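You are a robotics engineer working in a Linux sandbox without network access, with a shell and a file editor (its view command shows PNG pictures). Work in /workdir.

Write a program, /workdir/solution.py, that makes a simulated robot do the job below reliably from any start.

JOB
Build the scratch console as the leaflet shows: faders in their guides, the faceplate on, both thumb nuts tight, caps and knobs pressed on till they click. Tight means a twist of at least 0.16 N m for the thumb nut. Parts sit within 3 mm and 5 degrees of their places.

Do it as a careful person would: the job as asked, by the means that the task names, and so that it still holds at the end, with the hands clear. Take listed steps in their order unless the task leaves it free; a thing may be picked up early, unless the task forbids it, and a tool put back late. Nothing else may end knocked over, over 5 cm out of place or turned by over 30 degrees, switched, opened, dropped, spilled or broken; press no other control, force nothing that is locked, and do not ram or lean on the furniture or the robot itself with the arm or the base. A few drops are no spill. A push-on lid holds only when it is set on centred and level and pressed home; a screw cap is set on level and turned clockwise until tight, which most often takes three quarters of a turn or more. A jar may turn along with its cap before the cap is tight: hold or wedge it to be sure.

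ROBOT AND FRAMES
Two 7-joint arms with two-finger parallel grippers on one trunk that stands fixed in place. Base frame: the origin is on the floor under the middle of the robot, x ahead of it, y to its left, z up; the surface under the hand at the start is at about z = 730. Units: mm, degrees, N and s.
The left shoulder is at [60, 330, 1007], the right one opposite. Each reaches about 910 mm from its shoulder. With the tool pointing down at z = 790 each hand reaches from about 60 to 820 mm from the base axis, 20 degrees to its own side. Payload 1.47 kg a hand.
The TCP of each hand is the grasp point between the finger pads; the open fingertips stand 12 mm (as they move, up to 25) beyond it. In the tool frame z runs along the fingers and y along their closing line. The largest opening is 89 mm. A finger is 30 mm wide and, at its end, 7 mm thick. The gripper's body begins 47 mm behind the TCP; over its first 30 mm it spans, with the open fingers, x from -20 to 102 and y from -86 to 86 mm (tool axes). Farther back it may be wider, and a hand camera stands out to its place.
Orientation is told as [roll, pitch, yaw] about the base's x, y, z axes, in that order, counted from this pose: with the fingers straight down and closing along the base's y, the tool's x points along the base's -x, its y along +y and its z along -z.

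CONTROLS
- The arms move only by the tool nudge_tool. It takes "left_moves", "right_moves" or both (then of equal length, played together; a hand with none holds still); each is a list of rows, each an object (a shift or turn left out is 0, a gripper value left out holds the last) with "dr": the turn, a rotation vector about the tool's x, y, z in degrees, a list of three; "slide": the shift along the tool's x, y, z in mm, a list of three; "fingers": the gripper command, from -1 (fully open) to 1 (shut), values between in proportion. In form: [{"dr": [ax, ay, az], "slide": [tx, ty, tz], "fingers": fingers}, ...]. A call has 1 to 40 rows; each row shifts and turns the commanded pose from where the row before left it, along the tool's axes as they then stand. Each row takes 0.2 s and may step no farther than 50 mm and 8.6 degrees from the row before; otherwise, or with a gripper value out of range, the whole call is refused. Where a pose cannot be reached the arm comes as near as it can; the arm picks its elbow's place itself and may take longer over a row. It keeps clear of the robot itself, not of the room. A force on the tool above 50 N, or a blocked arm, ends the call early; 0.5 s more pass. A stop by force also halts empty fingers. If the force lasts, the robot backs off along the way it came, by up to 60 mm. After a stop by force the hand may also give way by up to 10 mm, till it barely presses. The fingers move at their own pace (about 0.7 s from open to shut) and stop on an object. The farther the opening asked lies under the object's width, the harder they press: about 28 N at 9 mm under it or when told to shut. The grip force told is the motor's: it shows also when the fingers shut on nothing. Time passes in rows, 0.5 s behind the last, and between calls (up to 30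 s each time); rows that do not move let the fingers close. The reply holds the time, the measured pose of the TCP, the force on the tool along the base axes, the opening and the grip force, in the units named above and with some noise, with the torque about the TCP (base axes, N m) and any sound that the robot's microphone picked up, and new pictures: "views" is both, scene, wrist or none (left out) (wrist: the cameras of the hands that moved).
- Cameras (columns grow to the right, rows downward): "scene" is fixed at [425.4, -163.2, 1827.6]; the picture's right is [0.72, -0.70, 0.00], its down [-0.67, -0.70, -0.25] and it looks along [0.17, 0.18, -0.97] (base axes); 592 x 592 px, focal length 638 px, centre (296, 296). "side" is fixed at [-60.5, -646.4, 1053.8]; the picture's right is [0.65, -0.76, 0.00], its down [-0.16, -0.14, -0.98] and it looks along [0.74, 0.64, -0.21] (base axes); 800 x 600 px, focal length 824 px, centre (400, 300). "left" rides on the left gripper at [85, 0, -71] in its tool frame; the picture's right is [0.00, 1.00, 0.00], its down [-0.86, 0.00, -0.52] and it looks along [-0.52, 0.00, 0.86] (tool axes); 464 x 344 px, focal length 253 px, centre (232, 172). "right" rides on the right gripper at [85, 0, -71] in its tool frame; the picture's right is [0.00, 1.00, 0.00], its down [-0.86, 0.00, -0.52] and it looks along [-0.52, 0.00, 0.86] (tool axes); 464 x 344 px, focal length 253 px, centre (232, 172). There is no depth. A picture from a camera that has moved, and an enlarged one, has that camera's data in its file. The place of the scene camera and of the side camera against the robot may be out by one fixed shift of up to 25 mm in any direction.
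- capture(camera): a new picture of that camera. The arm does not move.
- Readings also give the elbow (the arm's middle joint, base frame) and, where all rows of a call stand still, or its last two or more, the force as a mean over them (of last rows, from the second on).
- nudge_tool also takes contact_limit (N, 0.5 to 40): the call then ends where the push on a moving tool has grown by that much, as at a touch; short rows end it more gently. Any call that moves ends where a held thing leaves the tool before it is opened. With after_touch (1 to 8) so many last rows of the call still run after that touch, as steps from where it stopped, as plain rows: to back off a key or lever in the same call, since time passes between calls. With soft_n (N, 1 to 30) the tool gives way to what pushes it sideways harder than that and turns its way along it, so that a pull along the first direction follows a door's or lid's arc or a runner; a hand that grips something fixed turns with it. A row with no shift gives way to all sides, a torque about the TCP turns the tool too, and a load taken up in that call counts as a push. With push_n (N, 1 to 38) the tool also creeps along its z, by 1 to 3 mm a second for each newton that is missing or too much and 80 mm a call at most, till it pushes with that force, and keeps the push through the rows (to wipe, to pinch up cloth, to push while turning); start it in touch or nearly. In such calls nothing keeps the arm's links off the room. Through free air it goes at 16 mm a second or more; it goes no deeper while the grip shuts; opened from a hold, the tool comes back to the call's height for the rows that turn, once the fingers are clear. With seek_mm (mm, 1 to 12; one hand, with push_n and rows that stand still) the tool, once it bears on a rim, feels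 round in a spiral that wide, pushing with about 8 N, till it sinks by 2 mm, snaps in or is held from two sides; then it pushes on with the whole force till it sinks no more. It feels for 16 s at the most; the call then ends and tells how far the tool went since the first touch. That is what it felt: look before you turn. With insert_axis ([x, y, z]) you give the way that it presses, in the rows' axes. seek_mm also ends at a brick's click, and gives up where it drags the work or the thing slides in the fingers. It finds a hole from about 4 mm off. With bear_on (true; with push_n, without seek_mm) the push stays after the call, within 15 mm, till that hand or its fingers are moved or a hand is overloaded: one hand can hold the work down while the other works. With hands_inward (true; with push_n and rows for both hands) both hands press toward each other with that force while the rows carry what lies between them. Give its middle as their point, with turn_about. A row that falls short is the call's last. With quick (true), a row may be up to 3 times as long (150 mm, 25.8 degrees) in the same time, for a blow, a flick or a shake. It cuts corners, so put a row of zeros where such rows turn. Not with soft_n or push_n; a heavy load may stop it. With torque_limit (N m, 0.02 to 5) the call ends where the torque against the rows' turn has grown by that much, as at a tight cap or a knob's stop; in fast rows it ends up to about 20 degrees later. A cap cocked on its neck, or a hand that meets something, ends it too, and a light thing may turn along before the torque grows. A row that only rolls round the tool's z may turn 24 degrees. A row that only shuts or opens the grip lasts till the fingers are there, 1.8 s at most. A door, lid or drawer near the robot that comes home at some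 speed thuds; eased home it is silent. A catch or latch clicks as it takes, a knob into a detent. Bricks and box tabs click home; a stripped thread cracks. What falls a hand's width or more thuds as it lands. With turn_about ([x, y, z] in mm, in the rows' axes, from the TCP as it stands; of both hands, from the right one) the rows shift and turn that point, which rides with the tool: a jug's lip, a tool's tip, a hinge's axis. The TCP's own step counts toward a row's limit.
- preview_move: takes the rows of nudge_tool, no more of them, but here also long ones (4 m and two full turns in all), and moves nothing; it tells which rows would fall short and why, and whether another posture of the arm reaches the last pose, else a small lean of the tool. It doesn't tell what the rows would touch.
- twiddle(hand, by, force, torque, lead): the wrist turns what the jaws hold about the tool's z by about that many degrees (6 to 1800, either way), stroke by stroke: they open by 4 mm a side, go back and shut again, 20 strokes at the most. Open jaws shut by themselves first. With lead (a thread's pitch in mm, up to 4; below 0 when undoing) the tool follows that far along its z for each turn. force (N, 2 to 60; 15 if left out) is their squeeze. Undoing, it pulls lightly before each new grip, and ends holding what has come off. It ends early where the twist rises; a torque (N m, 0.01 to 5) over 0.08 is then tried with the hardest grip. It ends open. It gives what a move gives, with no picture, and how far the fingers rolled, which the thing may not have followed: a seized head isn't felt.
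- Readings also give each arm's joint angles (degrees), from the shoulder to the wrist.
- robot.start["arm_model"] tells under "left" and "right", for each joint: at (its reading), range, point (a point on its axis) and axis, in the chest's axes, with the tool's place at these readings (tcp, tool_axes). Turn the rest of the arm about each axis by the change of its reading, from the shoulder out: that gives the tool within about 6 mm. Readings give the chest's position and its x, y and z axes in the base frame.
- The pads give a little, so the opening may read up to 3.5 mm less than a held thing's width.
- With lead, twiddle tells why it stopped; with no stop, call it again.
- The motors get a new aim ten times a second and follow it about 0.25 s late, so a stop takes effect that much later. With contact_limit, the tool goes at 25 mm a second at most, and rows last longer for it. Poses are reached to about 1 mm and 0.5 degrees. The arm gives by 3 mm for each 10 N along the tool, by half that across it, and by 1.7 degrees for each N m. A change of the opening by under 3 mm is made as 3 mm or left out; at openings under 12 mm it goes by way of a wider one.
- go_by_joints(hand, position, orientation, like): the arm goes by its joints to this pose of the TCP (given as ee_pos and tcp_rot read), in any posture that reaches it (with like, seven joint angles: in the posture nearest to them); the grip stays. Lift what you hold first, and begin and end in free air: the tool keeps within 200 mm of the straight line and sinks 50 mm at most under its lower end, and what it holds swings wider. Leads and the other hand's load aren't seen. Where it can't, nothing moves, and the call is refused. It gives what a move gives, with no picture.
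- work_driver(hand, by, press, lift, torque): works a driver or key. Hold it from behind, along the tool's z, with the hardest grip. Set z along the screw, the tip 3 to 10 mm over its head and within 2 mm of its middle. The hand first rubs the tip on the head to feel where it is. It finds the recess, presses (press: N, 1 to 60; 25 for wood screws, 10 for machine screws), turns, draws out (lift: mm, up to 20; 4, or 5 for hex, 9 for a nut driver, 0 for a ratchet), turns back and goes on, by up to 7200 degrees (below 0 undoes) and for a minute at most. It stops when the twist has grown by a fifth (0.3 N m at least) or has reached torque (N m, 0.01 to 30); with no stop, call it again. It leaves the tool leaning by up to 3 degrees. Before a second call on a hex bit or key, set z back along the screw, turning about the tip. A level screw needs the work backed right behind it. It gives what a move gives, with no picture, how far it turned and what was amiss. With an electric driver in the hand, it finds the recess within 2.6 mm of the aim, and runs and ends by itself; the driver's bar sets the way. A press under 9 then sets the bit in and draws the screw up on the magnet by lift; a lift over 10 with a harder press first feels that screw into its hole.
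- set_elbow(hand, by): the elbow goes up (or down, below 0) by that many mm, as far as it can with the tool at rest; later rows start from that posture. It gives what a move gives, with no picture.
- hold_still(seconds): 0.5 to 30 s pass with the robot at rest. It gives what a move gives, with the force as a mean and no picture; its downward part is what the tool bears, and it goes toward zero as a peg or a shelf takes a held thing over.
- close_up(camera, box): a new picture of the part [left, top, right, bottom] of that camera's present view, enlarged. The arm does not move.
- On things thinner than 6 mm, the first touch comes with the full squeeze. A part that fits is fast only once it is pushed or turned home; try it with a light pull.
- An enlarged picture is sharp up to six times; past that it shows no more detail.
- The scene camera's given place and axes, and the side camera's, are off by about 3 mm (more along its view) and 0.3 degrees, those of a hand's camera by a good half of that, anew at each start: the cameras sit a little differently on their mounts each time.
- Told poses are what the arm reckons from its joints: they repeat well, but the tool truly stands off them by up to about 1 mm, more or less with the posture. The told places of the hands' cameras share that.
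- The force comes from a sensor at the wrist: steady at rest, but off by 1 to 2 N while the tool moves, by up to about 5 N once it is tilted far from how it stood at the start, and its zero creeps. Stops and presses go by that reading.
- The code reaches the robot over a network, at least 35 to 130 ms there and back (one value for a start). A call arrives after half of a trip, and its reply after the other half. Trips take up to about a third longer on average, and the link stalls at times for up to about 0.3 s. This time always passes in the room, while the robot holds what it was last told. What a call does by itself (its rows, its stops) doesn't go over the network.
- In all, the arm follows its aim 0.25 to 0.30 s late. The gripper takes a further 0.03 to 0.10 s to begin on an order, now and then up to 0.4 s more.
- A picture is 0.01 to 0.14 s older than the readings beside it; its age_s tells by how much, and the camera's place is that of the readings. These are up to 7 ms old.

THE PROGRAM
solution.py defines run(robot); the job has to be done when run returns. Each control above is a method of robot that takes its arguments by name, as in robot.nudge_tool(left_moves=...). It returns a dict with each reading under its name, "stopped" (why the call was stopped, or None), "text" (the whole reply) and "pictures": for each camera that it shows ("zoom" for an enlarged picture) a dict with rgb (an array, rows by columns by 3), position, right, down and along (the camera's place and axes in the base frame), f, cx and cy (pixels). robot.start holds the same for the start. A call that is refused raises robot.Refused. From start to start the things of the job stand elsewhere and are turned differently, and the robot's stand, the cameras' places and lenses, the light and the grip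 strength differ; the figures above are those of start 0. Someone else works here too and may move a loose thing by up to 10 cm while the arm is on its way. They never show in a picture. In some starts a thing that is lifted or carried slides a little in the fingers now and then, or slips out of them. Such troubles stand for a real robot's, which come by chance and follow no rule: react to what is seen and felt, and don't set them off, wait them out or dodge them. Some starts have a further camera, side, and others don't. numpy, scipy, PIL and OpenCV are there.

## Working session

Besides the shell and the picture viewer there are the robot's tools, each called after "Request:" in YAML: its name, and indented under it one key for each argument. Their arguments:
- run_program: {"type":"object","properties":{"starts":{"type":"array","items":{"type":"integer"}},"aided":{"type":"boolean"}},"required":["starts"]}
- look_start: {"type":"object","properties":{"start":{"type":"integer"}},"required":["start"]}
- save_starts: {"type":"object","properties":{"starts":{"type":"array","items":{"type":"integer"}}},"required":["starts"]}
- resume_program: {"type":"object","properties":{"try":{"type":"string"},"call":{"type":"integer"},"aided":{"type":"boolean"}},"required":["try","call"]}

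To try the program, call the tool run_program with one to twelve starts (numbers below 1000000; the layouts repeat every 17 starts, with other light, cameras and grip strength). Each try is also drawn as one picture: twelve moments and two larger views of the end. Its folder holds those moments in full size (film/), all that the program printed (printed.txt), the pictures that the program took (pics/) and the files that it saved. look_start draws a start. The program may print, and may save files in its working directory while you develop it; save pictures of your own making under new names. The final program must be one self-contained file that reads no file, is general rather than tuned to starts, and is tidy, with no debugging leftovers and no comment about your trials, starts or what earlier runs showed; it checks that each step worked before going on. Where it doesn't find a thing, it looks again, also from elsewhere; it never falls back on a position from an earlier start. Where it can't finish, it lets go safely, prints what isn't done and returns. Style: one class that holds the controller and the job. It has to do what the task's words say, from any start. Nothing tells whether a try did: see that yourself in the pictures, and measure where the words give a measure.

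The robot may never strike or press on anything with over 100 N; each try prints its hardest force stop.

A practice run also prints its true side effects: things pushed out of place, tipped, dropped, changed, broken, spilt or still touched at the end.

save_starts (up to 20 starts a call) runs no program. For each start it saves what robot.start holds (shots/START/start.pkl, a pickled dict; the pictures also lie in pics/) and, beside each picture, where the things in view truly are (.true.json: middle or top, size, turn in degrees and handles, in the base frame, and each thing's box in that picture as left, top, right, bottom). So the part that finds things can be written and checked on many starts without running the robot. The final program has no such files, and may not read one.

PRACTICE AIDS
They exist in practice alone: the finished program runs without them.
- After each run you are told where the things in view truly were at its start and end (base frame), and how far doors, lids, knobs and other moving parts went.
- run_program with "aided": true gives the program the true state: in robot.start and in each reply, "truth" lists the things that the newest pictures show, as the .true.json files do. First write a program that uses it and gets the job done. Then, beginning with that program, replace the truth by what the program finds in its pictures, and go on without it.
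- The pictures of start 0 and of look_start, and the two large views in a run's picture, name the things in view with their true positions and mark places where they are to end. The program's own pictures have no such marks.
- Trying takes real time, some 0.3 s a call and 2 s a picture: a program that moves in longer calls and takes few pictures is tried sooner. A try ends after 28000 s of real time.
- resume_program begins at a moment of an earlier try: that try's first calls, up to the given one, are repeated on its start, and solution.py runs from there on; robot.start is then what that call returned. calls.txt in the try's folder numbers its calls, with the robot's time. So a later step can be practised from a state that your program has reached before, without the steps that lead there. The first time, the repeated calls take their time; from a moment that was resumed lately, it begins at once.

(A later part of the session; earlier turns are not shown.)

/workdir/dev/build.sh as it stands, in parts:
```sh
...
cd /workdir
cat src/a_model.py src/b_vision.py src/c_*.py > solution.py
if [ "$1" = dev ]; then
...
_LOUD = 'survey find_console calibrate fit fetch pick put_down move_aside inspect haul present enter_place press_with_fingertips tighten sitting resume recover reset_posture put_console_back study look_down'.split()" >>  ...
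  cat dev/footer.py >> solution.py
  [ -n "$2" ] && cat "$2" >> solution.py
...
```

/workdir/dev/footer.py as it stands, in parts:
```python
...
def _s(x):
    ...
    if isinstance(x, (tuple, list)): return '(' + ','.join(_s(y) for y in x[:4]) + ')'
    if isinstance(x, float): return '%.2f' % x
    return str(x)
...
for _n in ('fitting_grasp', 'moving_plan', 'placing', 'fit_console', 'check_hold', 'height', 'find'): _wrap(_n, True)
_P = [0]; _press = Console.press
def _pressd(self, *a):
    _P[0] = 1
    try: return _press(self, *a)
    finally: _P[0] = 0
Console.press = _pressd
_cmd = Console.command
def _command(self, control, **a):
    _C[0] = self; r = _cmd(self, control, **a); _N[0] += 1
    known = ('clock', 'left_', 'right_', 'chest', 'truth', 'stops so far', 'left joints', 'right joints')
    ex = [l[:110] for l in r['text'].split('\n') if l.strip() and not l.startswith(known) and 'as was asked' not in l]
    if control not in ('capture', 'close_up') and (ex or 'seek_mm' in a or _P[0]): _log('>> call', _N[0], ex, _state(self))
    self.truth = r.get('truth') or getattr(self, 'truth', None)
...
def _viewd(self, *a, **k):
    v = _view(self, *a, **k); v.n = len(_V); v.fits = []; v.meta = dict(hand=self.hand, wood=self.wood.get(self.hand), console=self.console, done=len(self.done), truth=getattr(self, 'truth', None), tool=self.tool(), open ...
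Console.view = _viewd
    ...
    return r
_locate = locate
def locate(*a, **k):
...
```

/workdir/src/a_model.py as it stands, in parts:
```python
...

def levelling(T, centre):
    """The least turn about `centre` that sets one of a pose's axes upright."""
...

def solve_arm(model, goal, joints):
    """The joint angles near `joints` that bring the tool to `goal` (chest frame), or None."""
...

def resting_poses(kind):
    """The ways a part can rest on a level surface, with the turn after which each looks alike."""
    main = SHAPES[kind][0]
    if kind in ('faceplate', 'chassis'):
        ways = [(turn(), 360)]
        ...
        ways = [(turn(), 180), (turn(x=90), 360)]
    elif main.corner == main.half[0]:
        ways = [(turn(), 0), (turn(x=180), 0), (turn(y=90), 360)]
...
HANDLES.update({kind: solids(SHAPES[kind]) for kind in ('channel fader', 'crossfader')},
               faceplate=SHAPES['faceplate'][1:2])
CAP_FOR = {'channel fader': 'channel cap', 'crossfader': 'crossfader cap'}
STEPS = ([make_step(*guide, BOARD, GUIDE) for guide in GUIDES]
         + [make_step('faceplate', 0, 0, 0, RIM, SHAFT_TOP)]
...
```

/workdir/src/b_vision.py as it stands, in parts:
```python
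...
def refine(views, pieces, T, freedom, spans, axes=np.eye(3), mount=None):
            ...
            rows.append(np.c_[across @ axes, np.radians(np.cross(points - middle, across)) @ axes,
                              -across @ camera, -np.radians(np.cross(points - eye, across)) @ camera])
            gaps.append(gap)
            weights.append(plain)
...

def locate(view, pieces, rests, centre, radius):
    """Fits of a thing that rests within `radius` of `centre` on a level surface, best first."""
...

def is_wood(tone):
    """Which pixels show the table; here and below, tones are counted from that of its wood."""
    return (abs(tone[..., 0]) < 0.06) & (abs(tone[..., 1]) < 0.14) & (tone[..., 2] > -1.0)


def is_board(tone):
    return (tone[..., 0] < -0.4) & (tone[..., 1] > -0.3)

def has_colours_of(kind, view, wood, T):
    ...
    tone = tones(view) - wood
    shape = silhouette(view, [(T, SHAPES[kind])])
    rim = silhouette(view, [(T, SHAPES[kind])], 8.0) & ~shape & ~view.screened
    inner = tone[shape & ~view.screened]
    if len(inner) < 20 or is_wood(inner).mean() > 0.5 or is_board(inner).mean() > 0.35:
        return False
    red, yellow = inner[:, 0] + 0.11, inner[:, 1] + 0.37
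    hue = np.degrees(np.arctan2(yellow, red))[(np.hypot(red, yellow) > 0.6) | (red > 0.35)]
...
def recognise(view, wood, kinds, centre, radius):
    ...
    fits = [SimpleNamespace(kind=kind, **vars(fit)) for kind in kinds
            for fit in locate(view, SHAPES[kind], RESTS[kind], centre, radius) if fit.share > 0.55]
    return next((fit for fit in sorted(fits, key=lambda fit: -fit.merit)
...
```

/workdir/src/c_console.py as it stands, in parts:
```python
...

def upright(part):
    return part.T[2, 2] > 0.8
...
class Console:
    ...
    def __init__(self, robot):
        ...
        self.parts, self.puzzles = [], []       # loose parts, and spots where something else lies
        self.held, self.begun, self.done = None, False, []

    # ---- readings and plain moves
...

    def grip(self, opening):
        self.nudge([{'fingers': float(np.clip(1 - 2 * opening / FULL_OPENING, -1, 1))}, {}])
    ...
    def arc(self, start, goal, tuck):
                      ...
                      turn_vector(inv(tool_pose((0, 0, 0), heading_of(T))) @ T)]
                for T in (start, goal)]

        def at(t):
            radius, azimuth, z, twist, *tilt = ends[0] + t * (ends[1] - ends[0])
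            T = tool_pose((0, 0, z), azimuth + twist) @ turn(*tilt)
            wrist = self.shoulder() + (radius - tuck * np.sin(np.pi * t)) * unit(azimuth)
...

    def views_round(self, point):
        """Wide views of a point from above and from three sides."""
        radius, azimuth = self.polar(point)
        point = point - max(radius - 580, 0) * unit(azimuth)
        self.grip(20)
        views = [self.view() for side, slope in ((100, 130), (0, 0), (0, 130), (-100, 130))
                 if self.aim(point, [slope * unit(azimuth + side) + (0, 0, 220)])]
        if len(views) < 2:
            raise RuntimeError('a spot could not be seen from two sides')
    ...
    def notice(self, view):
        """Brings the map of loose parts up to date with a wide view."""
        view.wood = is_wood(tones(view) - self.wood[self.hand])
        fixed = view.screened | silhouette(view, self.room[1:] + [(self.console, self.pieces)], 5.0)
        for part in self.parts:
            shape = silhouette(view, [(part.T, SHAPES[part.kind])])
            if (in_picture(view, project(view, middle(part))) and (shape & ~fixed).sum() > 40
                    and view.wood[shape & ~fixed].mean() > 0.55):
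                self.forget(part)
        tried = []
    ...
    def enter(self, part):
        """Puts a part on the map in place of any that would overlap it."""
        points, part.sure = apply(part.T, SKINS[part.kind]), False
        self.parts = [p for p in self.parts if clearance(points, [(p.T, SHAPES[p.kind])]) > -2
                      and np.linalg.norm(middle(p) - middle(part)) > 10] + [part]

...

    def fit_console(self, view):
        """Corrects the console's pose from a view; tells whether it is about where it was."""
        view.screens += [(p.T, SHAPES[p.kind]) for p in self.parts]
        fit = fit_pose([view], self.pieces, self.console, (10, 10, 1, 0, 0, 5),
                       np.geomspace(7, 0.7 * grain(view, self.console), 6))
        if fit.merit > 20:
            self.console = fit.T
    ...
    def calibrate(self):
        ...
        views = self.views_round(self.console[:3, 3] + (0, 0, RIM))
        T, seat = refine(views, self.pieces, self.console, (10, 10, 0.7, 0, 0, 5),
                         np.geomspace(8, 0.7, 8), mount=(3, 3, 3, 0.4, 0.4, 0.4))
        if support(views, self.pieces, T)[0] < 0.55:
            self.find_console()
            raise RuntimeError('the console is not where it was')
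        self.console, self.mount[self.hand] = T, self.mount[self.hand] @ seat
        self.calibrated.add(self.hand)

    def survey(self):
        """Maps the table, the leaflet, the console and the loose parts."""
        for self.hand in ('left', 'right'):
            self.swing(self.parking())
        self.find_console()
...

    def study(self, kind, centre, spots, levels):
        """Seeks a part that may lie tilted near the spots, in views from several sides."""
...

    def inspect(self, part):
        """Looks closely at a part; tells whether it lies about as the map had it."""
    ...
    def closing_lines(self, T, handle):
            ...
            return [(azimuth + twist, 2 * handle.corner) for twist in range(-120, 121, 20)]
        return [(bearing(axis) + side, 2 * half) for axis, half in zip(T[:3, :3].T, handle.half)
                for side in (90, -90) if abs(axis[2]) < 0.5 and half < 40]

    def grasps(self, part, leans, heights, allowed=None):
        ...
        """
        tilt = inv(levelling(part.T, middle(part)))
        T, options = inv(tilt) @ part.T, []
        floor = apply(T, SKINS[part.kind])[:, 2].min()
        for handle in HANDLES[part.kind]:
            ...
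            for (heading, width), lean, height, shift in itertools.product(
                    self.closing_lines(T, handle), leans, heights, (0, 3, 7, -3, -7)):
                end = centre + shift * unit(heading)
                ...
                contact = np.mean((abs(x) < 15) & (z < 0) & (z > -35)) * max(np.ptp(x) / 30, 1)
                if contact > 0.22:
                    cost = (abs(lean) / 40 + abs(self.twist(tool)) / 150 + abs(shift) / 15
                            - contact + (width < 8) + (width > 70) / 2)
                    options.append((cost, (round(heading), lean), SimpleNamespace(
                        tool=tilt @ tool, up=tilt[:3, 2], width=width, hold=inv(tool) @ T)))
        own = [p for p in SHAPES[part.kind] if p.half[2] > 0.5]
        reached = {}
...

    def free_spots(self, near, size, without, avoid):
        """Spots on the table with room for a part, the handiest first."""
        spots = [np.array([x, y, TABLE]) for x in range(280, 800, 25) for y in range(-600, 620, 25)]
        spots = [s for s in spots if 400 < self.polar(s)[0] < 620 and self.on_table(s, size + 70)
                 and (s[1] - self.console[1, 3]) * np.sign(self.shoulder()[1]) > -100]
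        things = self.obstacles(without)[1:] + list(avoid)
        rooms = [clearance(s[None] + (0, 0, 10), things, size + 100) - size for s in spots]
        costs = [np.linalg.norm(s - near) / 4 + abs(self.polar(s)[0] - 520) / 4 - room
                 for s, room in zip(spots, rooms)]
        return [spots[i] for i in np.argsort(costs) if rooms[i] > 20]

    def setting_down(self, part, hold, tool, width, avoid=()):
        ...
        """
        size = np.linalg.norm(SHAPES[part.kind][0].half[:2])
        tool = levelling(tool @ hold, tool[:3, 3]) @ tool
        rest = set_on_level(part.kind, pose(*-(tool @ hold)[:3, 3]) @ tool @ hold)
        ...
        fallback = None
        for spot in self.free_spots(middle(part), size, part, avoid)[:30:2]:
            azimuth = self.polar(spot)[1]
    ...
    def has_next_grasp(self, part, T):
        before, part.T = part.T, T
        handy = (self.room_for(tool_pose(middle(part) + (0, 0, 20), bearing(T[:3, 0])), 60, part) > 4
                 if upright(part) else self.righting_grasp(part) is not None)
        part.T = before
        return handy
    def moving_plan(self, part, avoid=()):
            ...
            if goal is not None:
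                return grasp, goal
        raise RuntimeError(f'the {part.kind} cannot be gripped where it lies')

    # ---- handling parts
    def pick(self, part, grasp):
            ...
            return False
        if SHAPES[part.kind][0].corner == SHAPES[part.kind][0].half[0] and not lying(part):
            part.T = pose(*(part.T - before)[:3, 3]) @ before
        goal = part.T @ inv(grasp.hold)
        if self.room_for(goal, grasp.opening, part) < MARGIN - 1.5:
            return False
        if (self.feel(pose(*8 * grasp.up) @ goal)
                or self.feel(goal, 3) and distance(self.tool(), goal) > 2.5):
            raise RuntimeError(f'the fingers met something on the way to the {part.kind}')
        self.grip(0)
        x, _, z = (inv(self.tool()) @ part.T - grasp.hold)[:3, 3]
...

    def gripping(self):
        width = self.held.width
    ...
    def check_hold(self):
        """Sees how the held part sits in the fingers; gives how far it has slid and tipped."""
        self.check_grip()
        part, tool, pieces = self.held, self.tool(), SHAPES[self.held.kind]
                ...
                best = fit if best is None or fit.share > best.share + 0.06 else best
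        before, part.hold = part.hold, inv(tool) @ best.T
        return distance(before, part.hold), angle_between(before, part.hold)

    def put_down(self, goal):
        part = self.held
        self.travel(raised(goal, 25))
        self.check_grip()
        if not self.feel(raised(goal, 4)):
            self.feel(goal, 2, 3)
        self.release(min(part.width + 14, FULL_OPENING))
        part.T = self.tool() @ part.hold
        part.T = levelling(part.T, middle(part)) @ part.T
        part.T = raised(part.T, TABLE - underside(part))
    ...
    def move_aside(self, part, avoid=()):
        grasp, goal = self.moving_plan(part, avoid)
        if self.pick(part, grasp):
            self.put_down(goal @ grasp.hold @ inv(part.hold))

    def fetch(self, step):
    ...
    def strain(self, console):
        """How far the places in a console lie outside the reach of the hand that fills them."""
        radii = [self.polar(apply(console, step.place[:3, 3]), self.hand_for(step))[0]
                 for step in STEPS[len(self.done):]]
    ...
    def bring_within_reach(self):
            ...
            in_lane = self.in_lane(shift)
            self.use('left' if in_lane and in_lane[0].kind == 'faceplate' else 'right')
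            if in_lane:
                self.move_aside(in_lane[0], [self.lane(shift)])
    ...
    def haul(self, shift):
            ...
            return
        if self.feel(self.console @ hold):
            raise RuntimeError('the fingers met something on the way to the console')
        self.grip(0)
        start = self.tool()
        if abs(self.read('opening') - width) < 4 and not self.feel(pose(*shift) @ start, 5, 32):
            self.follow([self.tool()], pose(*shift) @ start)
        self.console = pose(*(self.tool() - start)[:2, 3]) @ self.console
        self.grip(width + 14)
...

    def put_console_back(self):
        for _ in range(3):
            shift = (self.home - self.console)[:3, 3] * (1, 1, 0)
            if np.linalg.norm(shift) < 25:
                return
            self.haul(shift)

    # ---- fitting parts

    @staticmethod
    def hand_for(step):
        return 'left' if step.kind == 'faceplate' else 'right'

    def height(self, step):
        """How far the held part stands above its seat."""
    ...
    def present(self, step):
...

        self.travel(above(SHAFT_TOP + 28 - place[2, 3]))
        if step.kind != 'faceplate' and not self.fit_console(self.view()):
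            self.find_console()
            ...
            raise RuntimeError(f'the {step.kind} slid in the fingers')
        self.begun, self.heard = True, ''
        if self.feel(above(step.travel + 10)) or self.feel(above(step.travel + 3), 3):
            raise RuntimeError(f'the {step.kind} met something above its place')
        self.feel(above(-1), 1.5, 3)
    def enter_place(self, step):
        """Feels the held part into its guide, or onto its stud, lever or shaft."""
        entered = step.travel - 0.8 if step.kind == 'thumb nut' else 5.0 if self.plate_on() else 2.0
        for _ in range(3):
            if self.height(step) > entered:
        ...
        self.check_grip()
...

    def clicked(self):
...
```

```bash
cd /workdir && cp -r src tmp/src_014 && python3 - <<'EOF'
def sub(path, pairs):
    s=open(path).read()
    for a,b in pairs:
        assert s.count(a)==1,(s.count(a),a)
        s=s.replace(a,b)
    open(path,'w').write(s)

sub('src/b_vision.py',[
("""def is_wood(tone):
    \"\"\"Which pixels show the table; here and below, tones are counted from that of its wood.\"\"\"
    return (abs(tone[..., 0]) < 0.06) & (abs(tone[..., 1]) < 0.14) & (tone[..., 2] > -1.0)


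def is_board(tone):
    return""","""def bare_table(view, wood):
    \"\"\"Which pixels show the table: those that are smooth and have the tone of its `wood`.\"\"\"
    red, yellow, bright = (tones(view) - wood).transpose(2, 0, 1)
    kernel = np.ones((3, 3), np.uint8)
    fine = cv2.GaussianBlur(np.log(view.rgb[..., 1] + 8), (0, 0), 0.5)
    rough = cv2.morphologyEx(fine, cv2.MORPH_GRADIENT, kernel) > 0.3
    return opened((abs(red) < 0.06) & (abs(yellow) < 0.14) & (bright > -1.0) & ~rough, 3)


def is_board(tone):
    \"\"\"Which pixels show the green circuit board, by their tone counted from that of the wood.\"\"\"
    return"""),
("""    shape = silhouette(view, [(T, SHAPES[kind])])
    rim = silhouette(view, [(T, SHAPES[kind])], 8.0) & ~shape & ~view.screened
    inner = tone[shape & ~view.screened]
    if len(inner) < 20 or is_wood(inner).mean() > 0.5 or is_board(inner).mean() > 0.35:
        return False
""","""    shape = silhouette(view, [(T, SHAPES[kind])]) & ~view.screened
    rim = silhouette(view, [(T, SHAPES[kind])], 8.0) & ~shape & ~view.screened
    inner = tone[shape]
    if (len(inner) < 20 or bare_table(view, wood)[shape].mean() > 0.6
            or is_board(inner).mean() > 0.35):
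        return False
"""),
("radius) if fit.share > 0.55]","radius) if fit.share > 0.62]"),
("""                              -across @ camera, -np.radians(np.cross(points - eye, across)) @ camera])""",
"""                              -across @ camera,
                              -np.radians(np.cross(points - eye, across)) @ camera])"""),
])

sub('src/c_console.py',[
("""def upright(part):""","""def gap_between(part, other):
    return clearance(apply(part.T, SKINS[part.kind]), [(other.T, SHAPES[other.kind])], 100.0)


def hands_for(kind):
    \"\"\"The hand that fits a kind of part, and the other one.\"\"\"
    return ('left', 'right') if kind == 'faceplate' else ('right', 'left')


def upright(part):"""),
("""        self.held, self.begun, self.done = None, False, []
""","""        self.bumps = []                         # poses at which the hand met something unseen
        self.held, self.begun, self.done = None, False, []
"""),
("""    def grip(self, opening):""","""    def lower(self, goal, step=5.0, slack=0.0):
        \"\"\"Goes to a goal on a way that should be free, but for its last `slack` mm.\"\"\"
        if self.feel(goal, step) and distance(self.tool(), goal) > slack:
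            self.bumps.append(goal)
            raise RuntimeError('the hand met something on its way')

    def grip(self, opening):"""),
("""                for T in (start, goal)]

        def at(t):""","""                for T in (start, goal)]
        roll = self.read('joint angles')[6] * np.sign(self.shoulder()[1])
        ends[0][3] = roll + wrap(ends[0][3] - roll)

        def at(t):"""),
("""        view.wood = is_wood(tones(view) - self.wood[self.hand])
""","""        view.wood = bare_table(view, self.wood[self.hand])
"""),
("""            if (in_picture(view, project(view, middle(part))) and (shape & ~fixed).sum() > 40
                    and view.wood[shape & ~fixed].mean() > 0.55):
""","""            if (in_picture(view, project(view, middle(part)), 20)
                    and (shape & ~fixed & view.wood).sum() > max(0.75 * shape.sum(), 40)):
"""),
("""        points, part.sure = apply(part.T, SKINS[part.kind]), False
        self.parts = [p for p in self.parts if clearance(points, [(p.T, SHAPES[p.kind])]) > -2
""","""        part.sure = False
        self.parts = [p for p in self.parts if gap_between(part, p) > -2
"""),
("""        fit = fit_pose([view], self.pieces, self.console, (10, 10, 1, 0, 0, 5),
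                       np.geomspace(7, 0.7 * grain(view, self.console), 6))
""","""        fit = fit_pose([view], self.pieces, self.footing(), (10, 10, 0.5, 0, 0, 5),
                       np.geomspace(7, 0.7 * grain(view, self.console), 6))
"""),
("""    def fit_console(self, view):""","""    def footing(self):
        return raised(self.console, TABLE - self.console[2, 3])

    def fit_console(self, view):"""),
("""        T, seat = refine(views, self.pieces, self.console, (10, 10, 0.7, 0, 0, 5),""",
 """        T, seat = refine(views, self.pieces, self.footing(), (10, 10, 0.3, 0, 0, 5),"""),
("""    def views_round(self, point):
        \"\"\"Wide views of a point from above and from three sides.\"\"\"
        radius, azimuth = self.polar(point)
        point = point - max(radius - 580, 0) * unit(azimuth)
        self.grip(20)
        views = [self.view() for side, slope in ((100, 130), (0, 0), (0, 130), (-100, 130))
                 if self.aim(point, [slope * unit(azimuth + side) + (0, 0, 220)])]
""","""    def views_round(self, point, size=1000.0):
        \"\"\"Views of `size` mm round a point, from above and from three sides.\"\"\"
        radius, azimuth = self.polar(point)
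        nearer = point - max(radius - 580, 0) * unit(azimuth)
        self.grip(20)
        views = [self.view(point, size)
                 for side, slope in ((100, 130), (0, 0), (0, 130), (-100, 130))
                 if self.aim(nearer, [slope * unit(azimuth + side) + (0, 0, 220)])]
"""),
])
s=open('src/c_console.py').read()
a=s.index("    def study(self"); b=s.index("    def inspect(self")
s=s[:a]+'''    def study(self, kind, views, spots, levels):
        """Seeks a part that may lie tilted near the spots, in views from several sides."""
        pieces, guesses = SHAPES[kind], []

        def apart(T):
            return clearance(apply(T, [pieces[0].centre]), [(self.console, self.pieces)]) > 3

        for view in views:
            view.screens.append((self.console, self.pieces))
        for spot, level in itertools.product(spots, levels):
            point = np.r_[spot[:2], TABLE + level]
            clear = [view for view in views if in_picture(view, project(view, point), 40)
                     and not hidden(point[None], view.T[:3, 3], view.screens[:1], 10.0)[0]]
            if clear:
                view = min(clear, key=lambda view: np.linalg.norm(view.T[:2, 3] - point[:2]))
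                guesses += [(fit, view) for fit in locate(view, pieces, RESTS[kind], point, 55)[:3]]
        guesses.sort(key=lambda guess: -guess[0].merit)
        likely = (fit.T for fit, view in guesses
                  if apart(fit.T) and has_colours_of(kind, view, self.wood[self.hand], fit.T))
        fits = [fit for fit in fit_tilted(views, pieces, list(itertools.islice(likely, 12)))
                if fit.share > 0.6 and fit.merit > 15 and apart(fit.T)]
        if fits:
            self.enter(SimpleNamespace(kind=kind, T=max(fits, key=lambda fit: fit.merit).T))

    def searches(self, kind):
        """Looks for a kind of part in one way after another, pausing after each."""
        here = self.tool()[:2, 3]
        big = kind == 'faceplate'
        for hand in hands_for(kind):
            self.use(hand)
            self.puzzles, side = [], np.sign(self.shoulder()[1])
            spots = itertools.product((380, 590, 790), side * np.array([420, 170, -80]))
            for spot in sorted([here, *spots], key=lambda spot: np.linalg.norm(spot - here)):
                view = self.look_down(*spot, 400 if big else 320)
                if view:
                    self.notice(view)
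                yield
            tiles = list(itertools.product((-85, 0, 85), (-65, 0, 65), [0]))
            self.study(kind, self.views_round(apply(self.console, (0, 0, RIM))),
                       apply(self.console, tiles), [DECK] if self.plate_on()
                       else [RIM, SHAFT_TOP] if big else [BOARD, GUIDE, RIM])
            yield
            for spot in [spot for spot in self.puzzles if self.polar(spot)[0] < 850][:4]:
                self.study(kind, self.views_round(spot, 1000 if big else 150), [spot],
                           (15, 35) if big else (0, 8))
                yield

    def find(self, kind):
        """The nearest loose part of a kind; if any is missing, that is looked for first."""
        if self.missing(kind):
            for _ in self.searches(kind):
                if not self.missing(kind):
                    break
        if not self.known(kind):
            raise RuntimeError(f'no {kind} was found')
        self.use(hands_for(kind)[0])
        return min(self.known(kind), key=lambda part: self.polar(middle(part))[0]
                   - 1000 * (underside(part) > TABLE + 20))

'''+s[b:]
open('src/c_console.py','w').write(s)

sub('src/b_vision.py',[
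("""def locate(view, pieces""","""def fit_tilted(views, pieces, guesses):
    \"\"\"Free fits of a thing that may lean on others, from level guesses and from tilted ones.\"\"\"
    size = np.linalg.norm(pieces[0].half)
    tip = min(35, 2400 / size)

    def fit(T, x=0.0, y=0.0):
        centre = apply(T, pieces[0].centre)
        return fit_pose(views, pieces, pose(*centre) @ turn(x, y) @ pose(*-centre) @ T,
                        (10, 10, 10, 15, 15, 15), np.geomspace(2 + size / 6, 0.7, 10))

    fits = sorted(map(fit, guesses), key=lambda found: -found.merit)
    return fits + [fit(found.T, *tip * unit(side)[:2])
                   for found in fits[:4] for side in range(0, 360, 60)]


def locate(view, pieces"""),
])

sub('src/c_console.py',[
("self.closing_lines(T, handle), leans, heights, (0, 3, 7, -3, -7)):","self.closing_lines(T, handle), leans, heights, (0, 3, 7, 11, -3, -7, -11)):"),
("""                if contact > 0.22:
                    cost = (abs(lean) / 40 + abs(self.twist(tool)) / 150 + abs(shift) / 15
                            - contact + (width < 8) + (width > 70) / 2)
""","""                if contact > 0.22:
                    bumped = sum(distance(tool, bump) < 25 and angle_between(tool, bump) < 35
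                                 for bump in self.bumps)
                    cost = (abs(lean) / 40 + abs(self.twist(tool)) / 150 + abs(shift) / 15
                            - contact + (width < 8) + (width > 70) / 2 + bumped)
"""),
("""    def free_spots(self, near, size, without, avoid):
        \"\"\"Spots on the table with room for a part, the handiest first.\"\"\"
        spots = [np.array([x, y, TABLE]) for x in range(280, 800, 25) for y in range(-600, 620, 25)]
        spots = [s for s in spots if 400 < self.polar(s)[0] < 620 and self.on_table(s, size + 70)
                 and (s[1] - self.console[1, 3]) * np.sign(self.shoulder()[1]) > -100]
        things = self.obstacles(without)[1:] + list(avoid)
        rooms = [clearance(s[None] + (0, 0, 10), things, size + 100) - size for s in spots]
        costs = [np.linalg.norm(s - near) / 4 + abs(self.polar(s)[0] - 520) / 4 - room
                 for s, room in zip(spots, rooms)]
""","""    def free_spots(self, part, avoid):
        \"\"\"Spots on the table with room for a part, the handiest for fitting it first.\"\"\"
        size, hand = np.linalg.norm(SHAPES[part.kind][0].half[:2]), hands_for(part.kind)[0]
        spots = [np.array([x, y, TABLE]) for x in range(280, 800, 25) for y in range(-600, 620, 25)]
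        spots = [s for s in spots if 380 < self.polar(s, hand)[0] < 620 and self.polar(s)[0] < 680
                 and (s[1] - self.console[1, 3]) * np.sign(self.shoulder(hand)[1]) > -100
                 and self.on_table(s, size + 70)]
        unknown = [(pose(*spot[:2], TABLE), [disc('block', 0, 0, 25, 0, 20)])
                   for spot in self.puzzles + [bump[:3, 3] for bump in self.bumps]]
        things = self.obstacles(part)[1:] + unknown + list(avoid)
        rooms = [clearance(s[None] + (0, 0, 10), things, size + 100) - size for s in spots]
        costs = [np.linalg.norm(s - middle(part)) / 4 + abs(self.polar(s, hand)[0] - 520) / 4 - room
                 for s, room in zip(spots, rooms)]
"""),
("""        size = np.linalg.norm(SHAPES[part.kind][0].half[:2])
        tool = levelling""","""        tool = levelling"""),
("self.free_spots(middle(part), size, part, avoid)[:30:2]","self.free_spots(part, avoid)[:60:3]"),
("""        handy = (self.room_for(tool_pose(middle(part) + (0, 0, 20), bearing(T[:3, 0])), 60, part) > 4
                 if upright(part) else self.righting_grasp(part) is not None)
""","""        if upright(part):
            above = tool_pose(middle(part) + (0, 0, 20), bearing(T[:3, 0]))
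            handy = self.room_for(above, 60, part) > 4
        else:
            handy = self.righting_grasp(part) is not None
"""),
("""                return grasp, goal
        raise RuntimeError(f'the {part.kind} cannot be gripped where it lies')
""","""                return grasp, goal
        return None
"""),
("""        if (self.feel(pose(*8 * grasp.up) @ goal)
                or self.feel(goal, 3) and distance(self.tool(), goal) > 2.5):
            raise RuntimeError(f'the fingers met something on the way to the {part.kind}')
""","""        self.lower(pose(*8 * grasp.up) @ goal)
        self.lower(goal, 3, 2.5)
"""),
("""    def gripping(self):""","""    def lift(self):
        if self.feel(raised(self.tool(), 15), 5, 11):
            kind = self.held.kind
            self.release(self.read('opening') + 8)
            raise RuntimeError(f'the {kind} is stuck')

    def gripping(self):"""),
("""        \"\"\"Sees how the held part sits in the fingers; gives how far it has slid and tipped.\"\"\"
""","""        \"\"\"Sees how the held part sits in the fingers; tells whether that is about as gripped.\"\"\"
"""),
("""        before, part.hold = part.hold, inv(tool) @ best.T
        return distance(before, part.hold), angle_between(before, part.hold)
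""","""        before = part.hold
        if best.share > 0.6:
            part.hold = inv(tool) @ best.T
        return (best.share > (0.6 if part.kind == 'faceplate' else 0.72)
                and distance(before, part.hold) < 6.5 and angle_between(before, part.hold) < 8)
"""),
("""        self.travel(raised(goal, 25))
        self.check_grip()
        if not self.feel(raised(goal, 4)):
            self.feel(goal, 2, 3)
""","""        self.travel(raised(goal, 30))
        self.check_hold()
        part.T = goal @ part.hold
        goal = raised(goal, max(TABLE - underside(part), 0))
        self.lower(raised(goal, 4), 5, 3)
        self.feel(goal, 2, 3)
"""),
("""        grasp, goal = self.moving_plan(part, avoid)
        if self.pick(part, grasp):
            self.put_down(goal @ grasp.hold @ inv(part.hold))
""","""        \"\"\"Sets a part down where it is handier; if it is hemmed in, a neighbour goes first.\"\"\"
        near = [p for p in self.parts if p is not part and gap_between(part, p) < 45]
        busy = self.hand
        for thing, self.hand in itertools.product([part] + near, hands_for(part.kind)):
            plan = self.moving_plan(thing, avoid)
            if plan:
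                break
        hand, self.hand = self.hand, busy
        if not plan:
            self.forget(part)
            raise RuntimeError(f'the {part.kind} cannot be gripped where it lies')
        grasp, goal = plan
        self.use(hand)
        if self.pick(thing, grasp):
            self.lift()
            self.put_down(goal @ grasp.hold @ inv(thing.hold))
"""),
("""                if self.pick(part, grasp):
                    return
""","""                if self.pick(part, grasp):
                    return self.lift()
"""),
("""self.polar(apply(console, step.place[:3, 3]), self.hand_for(step))[0]""","""self.polar(apply(console, step.place[:3, 3]), hands_for(step.kind)[0])[0]"""),
("""            self.use('left' if in_lane and in_lane[0].kind == 'faceplate' else 'right')
            if in_lane:""","""            if in_lane:"""),
("""        if self.feel(self.console @ hold):
            raise RuntimeError('the fingers met something on the way to the console')
        self.grip(0)
        start = self.tool()
        if abs(self.read('opening') - width) < 4 and not self.feel(pose(*shift) @ start, 5, 32):
            self.follow([self.tool()], pose(*shift) @ start)
""","""        self.lower(self.console @ hold)
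        self.grip(0)
        start = self.tool()
        if abs(self.read('opening') - width) < 4:
            self.drag(shift)
"""),
("""    def put_console_back(self):
        for _ in range(3):
            shift = (self.home - self.console)[:3, 3] * (1, 1, 0)
            if np.linalg.norm(shift) < 25:
                return
            self.haul(shift)
""","""    def drag(self, shift):
        \"\"\"Draws what the fingers hold along the table without bearing down on it.\"\"\"
        aim, rest = self.tool(), np.array(self.read('ft_force'))
        goal = aim[:3, 3] + shift
        for _ in range(50):
            way, push = (goal - self.tool()[:3, 3])[:2], self.read('ft_force') - rest
            if np.linalg.norm(way) < 4 or np.linalg.norm(push) > 33:
                break
            ahead = pose(*way * min(1, 8 / np.linalg.norm(way)), 0.3 * push[2]) @ aim
            self.follow([ahead], aim)
            aim = ahead
        self.follow([self.tool()], aim)

    def put_console_back(self):
        self.parts = []
        for _ in range(3):
            shift = (self.home - self.console)[:3, 3] * (1, 1, 0)
            if np.linalg.norm(shift) < 25:
                return
            self.haul(shift)
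        raise RuntimeError('the console did not slide')
"""),
("""    @staticmethod
    def hand_for(step):
        return 'left' if step.kind == 'faceplate' else 'right'

""",""),
("""        self.travel(above(SHAFT_TOP + 28 - place[2, 3]))
""","""        self.begun, self.heard = True, ''
        self.travel(above(SHAFT_TOP + 28 - place[2, 3]))
"""),
("""            self.find_console()
            raise RuntimeError('the console was moved')
        slid, tipped = self.check_hold()
        if slid > 6 or tipped > 8:
            raise RuntimeError(f'the {step.kind} slid in the fingers')
        self.begun, self.heard = True, ''
        if self.feel(above(step.travel + 10)) or self.feel(above(step.travel + 3), 3):
            raise RuntimeError(f'the {step.kind} met something above its place')
""","""            self.find_console()
            raise RuntimeError('the console was moved')
        if not self.check_hold():
            raise RuntimeError(f'the {step.kind} slid in the fingers')
        self.lower(above(step.travel + 10))
        self.lower(above(step.travel + 3), 3, 2)
"""),
("""        entered = step.travel - 0.8 if step.kind == 'thumb nut' else 5.0 if self.plate_on() else 2.0
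        for _ in range(3):
            if self.height(step) > entered:
                self.nudge([{}] * 10, push_n=8, seek_mm=4)
        self.check_grip()
        if self.height(step) > entered:
            raise RuntimeError(f'the {step.kind} did not go in')
""","""        entered = step.travel - 0.8 if step.kind == 'thumb nut' else 5.0 if self.plate_on() else 2.0
        for slack in (0, 0.5, 1):
            if self.height(step) > entered + slack:
                self.nudge([{}] * 10, push_n=8, seek_mm=4)
        self.check_grip()
        if self.height(step) > entered + 1.5:
            raise RuntimeError(f'the {step.kind} did not go in')
"""),
])
s=open('src/c_console.py').read()
a=s.index("    def sitting(self"); b=s.index("    def attempt(self")
s=s[:a]+'''    def sitting(self, step, heights):
        """The part that is seen at about one of these heights in a step's place, or None.

        It is looked for from where the hand is, if that is near, and then from two sides.
        """
        place = self.console @ step.place
        for side in (None, 0, 180):
            if side is None:
                if distance(self.tool(), place) > 110:
                    continue
            elif not self.aim(place[:3, 3], [90 * unit(side + more) + (0, 0, 170)
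                                             for more in (-60, -20, 20, 60)]):
                continue
            view = self.view_of(step.kind, place)
            fit = max((fit_pose([view], SHAPES[step.kind], raised(place, height),
                                (0.7, 0.7, 3, 2, 2, 2), (3, 2, 1.2, 0.8, 0.6))
                       for height in heights), key=lambda fit: fit.share)
            if fit.share > 0.65 and has_colours_of(step.kind, view, self.wood[self.hand], fit.T):
                return SimpleNamespace(kind=step.kind, T=fit.T)
        return None

    def resume(self, step):
        """Grips a part again that an earlier attempt has left in its place; tells if it did."""
        if not self.begun or not self.missing(step.kind):
            return False
        self.grip(36)
        part = self.sitting(step, np.linspace(0, step.travel, 4))
        grasp = part and self.fitting_grasp(part, step)
        if not grasp:
            return False
        self.enter(part)
        try:
            return self.pick(part, grasp)
        finally:
            self.forget(part)

    def fit(self, step):
        self.use(hands_for(step.kind)[0])
        if not self.resume(step):
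            self.prepare(step)
            self.fetch(step)
            self.present(step)
        self.enter_place(step)
        opening, clicks = self.held.width + 8, step.kind.endswith(('cap', 'knob'))
        if step.kind == 'thumb nut':
            self.tighten()
        else:
            self.press(0.7 * self.read('finger_force') if clicks else 5)
        self.release(opening)
        self.rise(45)
        if clicks and not self.clicked():
            self.press_with_fingertips(step)
        if clicks and not self.clicked():
            raise RuntimeError(f'the {step.kind} did not click')
        part, place = self.sitting(step, [0]), self.console @ step.place
        if not part or distance(part.T, place) > 2.8 or angle_between(part.T, place) > 4.5:
            raise RuntimeError(f'the {step.kind} does not sit in its place')
        self.pieces += step.pieces
        self.done.append(step)
        self.begun, self.bumps = False, []

    def prepare(self, step):
        """Sees to it that the console is within reach and the step's hand knows its camera."""
        self.bring_within_reach()
        self.use(hands_for(step.kind)[0])
        if self.hand not in self.calibrated:
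            self.calibrate()

    def take_stock(self):
        """Finds every part before anything is moved."""
        if 'right' not in self.calibrated:
            self.calibrate()
        for kind in dict.fromkeys(step.kind for step in STEPS):
            if self.missing(kind):
                self.find(kind)

    # ---- the job

    def recover(self):
        """Frees the hand after a mishap: what it still holds goes back on the table."""
        if self.held and self.gripping():
            self.lift()
        else:
            self.release(self.read('opening') + 8 * (self.read('finger_force') > 3))
        if self.room_with_load(self.tool()) < 20:
            self.rise(40)
        if self.held:
            part = self.held
            self.check_hold()
            part.T = self.tool() @ part.hold
            goal = self.setting_down(part, part.hold, self.tool(), part.width)
            if goal is None:
                raise RuntimeError(f'there is no room to set the {part.kind} down')
            self.put_down(goal)
            view = self.look_down(*self.console[:2, 3], 300)
            if view and not self.fit_console(view):
                self.find_console()
        elif self.bumps and distance(self.tool(), self.bumps[-1]) < 70:
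            view = self.look_down(*self.bumps[-1][:2, 3], 250)
            if view:
                self.notice(view)

'''+s[b:]
open('src/c_console.py','w').write(s)

sub('dev/footer.py',[
("opening=self.read('opening')); _V","opening=self.read('opening'), parts=[(p.kind, p.T.copy()) for p in self.parts], room=self.room, table=self.table); _V"),
("_P = [0]; _press","""_forget = Console.forget
def _forgetd(self, part):
    import sys
    if sys._getframe(1).f_code.co_name not in ('pick', 'resume'): _log('FORGET', _s(part), 'by', sys._getframe(1).f_code.co_name, 'view', len(_V) - 1)
    return _forget(self, part)
Console.forget = _forgetd
_enter = Console.enter
def _enterd(self, part):
    old = list(self.parts); _enter(self, part)
    gone = [_s(p) for p in old if not any(p is q for q in self.parts)]
    if gone: _log('REPLACED', gone, 'by', _s(part))
Console.enter = _enterd
_P = [0]; _press"""),
("    _P[0] = 1\n    try: return _press(self, *a)\n    finally: _P[0] = 0\nConsole.press = _pressd","    _P[0] = 1\n    try: return _press(self, *a)\n    finally: _P[0] = 0\nConsole.press = _pressd\n_drag = Console.drag\ndef _dragd(self, *a):\n    _P[0] = 1\n    try: return _drag(self, *a)\n    finally: _P[0] = 0\nConsole.drag = _dragd"),
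("    if isinstance(x, float)","    if isinstance(x, np.ndarray) and x.ndim == 2: return 'array'\n    if isinstance(x, float)"),
("_locate = locate","""_ft = fit_tilted
def fit_tilted(views, pieces, guesses):
    _Q[0] += 1
    try: r = _ft(views, pieces, guesses)
    finally: _Q[0] -= 1
    for f in sorted(r, key=lambda f: -f.merit)[:3][::-1]:
        _log('tilted', _s(views), _s(f))
        for v in views: v.fits.append((f.T, list(pieces)))
    return r
_locate = locate"""),
])
EOF
grep -n 'hand_for(' src/c_console.py; grep -n 'is_wood' src/*.py; dev/build.sh dev && echo ok
```

```text
ok
```

```bash
cd /workdir && cat > dev/ed.py <<'EOF'
def sub(path, pairs):
    s=open(path).read()
    for a,b in pairs:
        assert s.count(a)==1,(s.count(a),a)
        s=s.replace(a,b)
    open(path,'w').write(s)
def between(path, a, b, text):
    s=open(path).read(); i=s.index(a); j=s.index(b,i)
    open(path,'w').write(s[:i]+text+s[j:])
A,B,C,F='src/a_model.py','src/b_vision.py','src/c_console.py','dev/footer.py'
EOF
python3 - <<'EOF'
import sys; sys.path.insert(0,'dev')
from ed import *
sub(C,[
("""        if not self.begun or not self.missing(step.kind):
            return False
        self.grip(36)""","""        self.grip(36)"""),
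("        if not self.resume(step):","        if not (self.begun and self.resume(step)):"),
("""        goal = raised(goal, max(TABLE - underside(part), 0))
        self.lower(raised(goal, 4), 5, 3)
""","""        self.lower(raised(goal, 5 + max(TABLE - underside(part), 0)), 5, 3)
"""),
])
EOF
dev/build.sh dev
cat > dev/plan.py <<'EOF'
"""offline planner coverage: plan.py kind n [console_x console_y done]"""
import sys, pickle, time
exec(open('src/a_model.py').read()+open('src/b_vision.py').read()+open('src/c_console.py').read())
np.set_printoptions(suppress=True,precision=1,linewidth=170)
def make(cx=560,cy=0,done=4):
    robot=SimpleNamespace(start=pickle.load(open('shots/0/start.pkl','rb')))
    c=Console(robot); c.console=pose(cx,cy,TABLE); c.done=STEPS[:done]
    for s in c.done: c.pieces+=s.pieces
    c.table=np.array([(225,-540),(1050,-540),(1050,800),(225,800)],np.float32)
    c.room=[(pose(z=TABLE),[piece('block',0,0,3000,3000,-100,GRAZE-MARGIN),piece('block',0,-790,3000,100,0,1000),piece('block',1250,0,100,3000,0,1000)]),
            (pose(900,0,TABLE)@turn(y=17),[piece('block',60,0,63,215,-10,275)])]
    return c
def solve(c,part,step):
    trace=[]
    for _ in range(6):
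        c.hand=hands_for(part.kind)[0]; part.sure=True
        if c.fitting_grasp(part,step): return trace,True
        for c.hand in hands_for(part.kind):
            plan=c.moving_plan(part)
            if plan: break
        if not plan: return trace,False
        g,goal=plan; part.T=goal@g.hold; part.T=levelling(part.T,middle(part))@part.T; part.T=raised(part.T,TABLE-underside(part))
        trace.append(c.hand[0]+'%.0f'%part.T[2,2])
    return trace,False
if __name__=='__main__':
    rng=np.random.default_rng(int(time.time())); c=make(*map(int,sys.argv[3:])); kind=sys.argv[1]; step=next(s for s in STEPS if s.kind==kind)
    n=0; t0=time.time(); import collections; cnt=collections.Counter()
    while n<int(sys.argv[2]):
        k=rng.integers(len(RESTS[kind])); x,y=rng.uniform(240,880),rng.uniform(-530,350)
        on=abs(x-c.console[0,3])<115 and abs(y-c.console[1,3])<90
        z=TABLE+(DECK if c.plate_on() else rng.choice([BOARD,GUIDE]))*on
        part=SimpleNamespace(kind=kind,T=pose(x,y,z,rng.uniform(0,360))@RESTS[kind][k][0])
        if clearance(apply(part.T,SKINS[kind]),c.obstacles()[1:])<-0.01: continue
        n+=1; c.parts=[part]; tr,ok=solve(c,part,step); cnt[len(tr) if ok else 'fail']+=1
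        if not ok or len(tr)>3: print('FAIL' if not ok else 'long',k,round(x),round(y),round(z-TABLE),tr)
    print(kind,cnt,'%.1fs each'%((time.time()-t0)/n))
EOF
timeout 280 python3 dev/plan.py 'thumb nut' 70 & timeout 280 python3 dev/plan.py 'channel cap' 70; wait
```

```text
FAIL 2 713 -20 0 []
channel cap Counter({2: 40, 3: 14, 1: 8, 0: 7, 'fail': 1}) 0.3s each
FAIL 2 510 21 68 []
FAIL 1 358 111 0 ['r-1', 'r-1', 'r-1', 'r-1', 'r-1', 'r-1']
FAIL 2 837 -404 0 []
FAIL 1 372 -190 0 ['r-1', 'r-1', 'r-1', 'r-1', 'r-1', 'r-1']
FAIL 1 866 -175 0 ['r-1', 'r-1', 'r-1', 'r-1', 'r-1', 'r-1']
FAIL 1 363 87 0 ['r-1', 'r-1', 'r-1', 'r-1', 'r-1', 'r-1']
FAIL 1 262 142 0 ['r-1', 'r-1', 'r-1', 'r-1', 'r-1', 'r-1']
FAIL 2 591 34 68 []
FAIL 1 626 -389 0 ['r-1', 'r-1', 'r-1', 'r-1', 'r-1', 'r-1']
FAIL 1 393 -212 0 ['r-1', 'r-1', 'r-1', 'r-1', 'r-1', 'r-1']
FAIL 1 751 -497 0 ['r-1', 'r-1', 'r-1', 'r-1', 'r-1', 'r-1']
FAIL 1 417 -50 0 ['r-1', 'r-1', 'r-1', 'r-1', 'r-1', 'r-1']
FAIL 1 789 217 0 ['l-1', 'r-1', 'r-1', 'r-1', 'r-1', 'r-1']
FAIL 1 287 330 0 ['r-1', 'r-1', 'r-1', 'r-1', 'r-1', 'r-1']
FAIL 1 796 -478 0 ['r-1', 'r-1', 'r-1', 'r-1', 'r-1', 'r-1']
FAIL 1 472 265 0 ['r-1', 'r-1', 'r-1', 'r-1', 'r-1', 'r-1']
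FAIL 1 657 -497 0 ['r-1', 'r-1', 'r-1', 'r-1', 'r-1', 'r-1']
FAIL 2 798 285 0 []
FAIL 1 479 -77 68 ['r-1', 'r-1', 'r-1', 'r-1', 'r-1', 'r-1']
FAIL 2 713 -20 0 []
FAIL 1 430 -221 0 ['r-1', 'r-1', 'r-1', 'r-1', 'r-1', 'r-1']
FAIL 1 321 -331 0 ['r-1', 'r-1', 'r-1', 'r-1', 'r-1', 'r-1']
FAIL 1 455 -404 0 ['r-1', 'r-1', 'r-1', 'r-1', 'r-1', 'r-1']
long 1 283 -505 0 ['r-1', 'r-1', 'r0', 'r1']
FAIL 1 538 -486 0 ['r-1', 'r-1', 'r-1', 'r-1', 'r-1', 'r-1']
thumb nut Counter({'fail': 24, 2: 17, 0: 12, 1: 10, 3: 6, 4: 1}) 0.9s each
```

```bash
cd /workdir && cat > dev/t12.py <<'EOF'
exec(open('dev/plan.py').read().split("if __name__")[0])
c=make()
for kind,k in (('thumb nut',1),('thumb nut',2),('filter knob',1),('filter knob',2)):
  for x,y in ((538,-486),(580,-300)):
    part=SimpleNamespace(kind=kind,T=pose(x,y,TABLE,30)@RESTS[kind][k][0],sure=True); c.parts=[part]
    G=list(c.grasps(part,[60],[1.5]))
    print(kind,k,len(G),[(round(c.twist(g.tool)),round((g.tool@turn(y=-90)@g.hold)[2,2],1)) for g in G[:8]])
    g=c.righting_grasp(part)
    if g: print('  ->',c.setting_down(part,g.hold,g.tool@turn(y=-90),g.width) is not None)
EOF
python3 dev/t12.py
```

```text
thumb nut 1 10 [(-87, np.float64(0.0)), (-106, np.float64(-0.0)), (-123, np.float64(-0.0)), (-86, np.float64(0.0)), (-138, np.float64(0.0)), (-105, np.float64(-0.0)), (-106, np.float64(-0.0)), (-122, np.float64(-0.0))]
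  -> False
thumb nut 1 22 [(86, np.float64(0.0)), (-86, np.float64(-0.0)), (-105, np.float64(-0.0)), (105, np.float64(-0.0)), (-122, np.float64(-0.0)), (122, np.float64(0.0)), (-85, np.float64(-0.0)), (85, np.float64(0.0))]
  -> False
thumb nut 2 8 [(74, np.float64(-1.0)), (75, np.float64(-1.0)), (75, np.float64(-1.0)), (73, np.float64(-1.0)), (-146, np.float64(1.0)), (-147, np.float64(1.0)), (-147, np.float64(1.0)), (-146, np.float64(1.0))]
  -> True
thumb nut 2 0 []
filter knob 1 16 [(-87, np.float64(0.0)), (-88, np.float64(0.0)), (-106, np.float64(-0.0)), (-88, np.float64(0.0)), (-106, np.float64(-0.0)), (-123, np.float64(-0.0)), (-86, np.float64(0.0)), (-107, np.float64(-0.0))]
  -> False
filter knob 1 32 [(-86, np.float64(-0.0)), (86, np.float64(0.0)), (86, np.float64(0.0)), (-86, np.float64(-0.0)), (-105, np.float64(-0.0)), (105, np.float64(-0.0)), (87, np.float64(0.0)), (-87, np.float64(-0.0))]
  -> True
filter knob 2 4 [(-147, np.float64(1.0)), (-147, np.float64(1.0)), (-146, np.float64(1.0)), (-146, np.float64(1.0))]
  -> True
filter knob 2 6 [(-89, np.float64(-0.0)), (-90, np.float64(-0.0)), (-89, np.float64(-0.0)), (135, np.float64(0.0)), (135, np.float64(0.0)), (135, np.float64(0.0))]
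```

```bash
cd /workdir && python3 - <<'EOF'
import sys; sys.path.insert(0,'dev')
from ed import *
s=open(A).read(); i=s.index("def levelling("); j=s.index("def solve_arm")
open(A,'w').write(s[:i]+s[j:])
sub(A,[
("""def resting_poses(kind):""","""def is_round(kind):
    return kind.endswith(('knob', 'nut'))


def levelling(kind, T, centre):
    \"\"\"The least turn about `centre` that brings a part at pose T level, as it would rest.\"\"\"
    if is_round(kind):
        T = T @ pose(yaw=bearing(T[2]))
    up = T[:3, np.argmax(abs(T[2, :3]))]
    axis = np.cross(up * np.sign(up[2]), (0, 0, 1))
    sine = np.linalg.norm(axis) + 1e-12
    return pose(*centre) @ turn(*axis / sine * np.degrees(np.arcsin(sine))) @ pose(*-centre)


def resting_poses(kind):"""),
("""    main = SHAPES[kind][0]
    if kind in ('faceplate', 'chassis'):""","""    if kind in ('faceplate', 'chassis'):"""),
("    elif main.corner == main.half[0]:","    elif is_round(kind):"),
("""               faceplate=SHAPES['faceplate'][1:2])
""","""               faceplate=SHAPES['faceplate'][1:2])
HANDLES['thumb nut'].append(disc('solid', 0, 0, 7.5, 0, 18))
"""),
])
sub(C,[
("""        tilt = inv(levelling(part.T, middle(part)))
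        T, options = inv(tilt) @ part.T, []
""","""        tilt = inv(levelling(part.kind, part.T, middle(part)))
        T, options = inv(tilt) @ part.T, []
"""),
("""        return [(bearing(axis) + side, 2 * half) for axis, half in zip(T[:3, :3].T, handle.half)
""","""        if handle.corner == handle.half[0]:
            T = T @ pose(yaw=bearing(T[2]))
        return [(bearing(axis) + side, 2 * half) for axis, half in zip(T[:3, :3].T, handle.half)
"""),
("tool = levelling(tool @ hold, tool[:3, 3]) @ tool","tool = levelling(part.kind, tool @ hold, tool[:3, 3]) @ tool"),
("part.T = levelling(part.T, middle(part)) @ part.T","part.T = levelling(part.kind, part.T, middle(part)) @ part.T"),
("        if SHAPES[part.kind][0].corner == SHAPES[part.kind][0].half[0] and not lying(part):\n            part.T = pose(*(part.T - before)[:3, 3]) @ before\n",
 "        if is_round(part.kind):\n            part.T = part.T @ pose(yaw=bearing(before[:3, 0] @ part.T[:3, :3]))\n"),
])
sub('dev/plan.py',[("levelling(part.T,","levelling(part.kind,part.T,")])
EOF
(timeout 250 python3 dev/plan.py 'thumb nut' 150; timeout 200 python3 dev/plan.py 'channel fader' 100 560 0 1; timeout 100 python3 dev/plan.py 'faceplate' 60 560 0 3) > tmp/p1.txt & (timeout 250 python3 dev/plan.py 'filter knob' 150 560 0 10; timeout 200 python3 dev/plan.py 'crossfader' 100 560 0 2;  timeout 100 python3 dev/plan.py 'channel cap' 150 560 0 7) > tmp/p2.txt; wait; cat tmp/p1.txt tmp/p2.txt
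```

```text
FAIL 2 871 89 0 []
FAIL 2 561 -119 0 []
FAIL 2 730 68 0 []
thumb nut Counter({2: 70, 0: 31, 1: 31, 3: 15, 'fail': 3}) 0.4s each
channel fader Counter({1: 38, 2: 32, 0: 26, 3: 4}) 0.2s each
FAIL 0 728 -526 0 []
FAIL 0 463 -431 0 []
FAIL 0 387 -504 0 []
FAIL 0 524 -525 0 []
FAIL 0 768 -256 0 []
FAIL 0 618 -339 0 []
FAIL 0 521 -378 0 []
FAIL 0 638 -459 0 []
FAIL 0 524 -490 0 []
FAIL 0 388 -465 0 []
FAIL 0 724 -495 0 []
FAIL 0 345 -492 0 []
FAIL 0 768 -412 0 []
FAIL 0 863 -455 0 []
FAIL 0 659 -349 0 []
faceplate Counter({1: 24, 0: 21, 'fail': 15}) 0.2s each
FAIL 2 871 89 0 []
FAIL 2 561 -119 0 []
FAIL 2 730 68 0 []
filter knob Counter({2: 71, 1: 31, 0: 31, 3: 14, 'fail': 3}) 0.3s each
FAIL 1 874 -226 0 []
FAIL 1 745 -16 0 []
FAIL 1 839 -296 0 []
FAIL 1 878 -435 0 []
crossfader Counter({2: 33, 1: 31, 0: 28, 'fail': 4, 3: 4}) 0.2s each
long 1 822 264 0 ['l-1', 'r-1', 'r-0', 'r1']
FAIL 0 876 120 0 []
long 1 818 271 0 ['l-1', 'r-1', 'r0', 'r1']
FAIL 3 713 30 0 []
channel cap Counter({2: 82, 0: 22, 1: 21, 3: 21, 4: 2, 'fail': 2}) 0.3s each
```

```bash
cd /workdir && dev/build.sh dev
```

```text
(no output)
```

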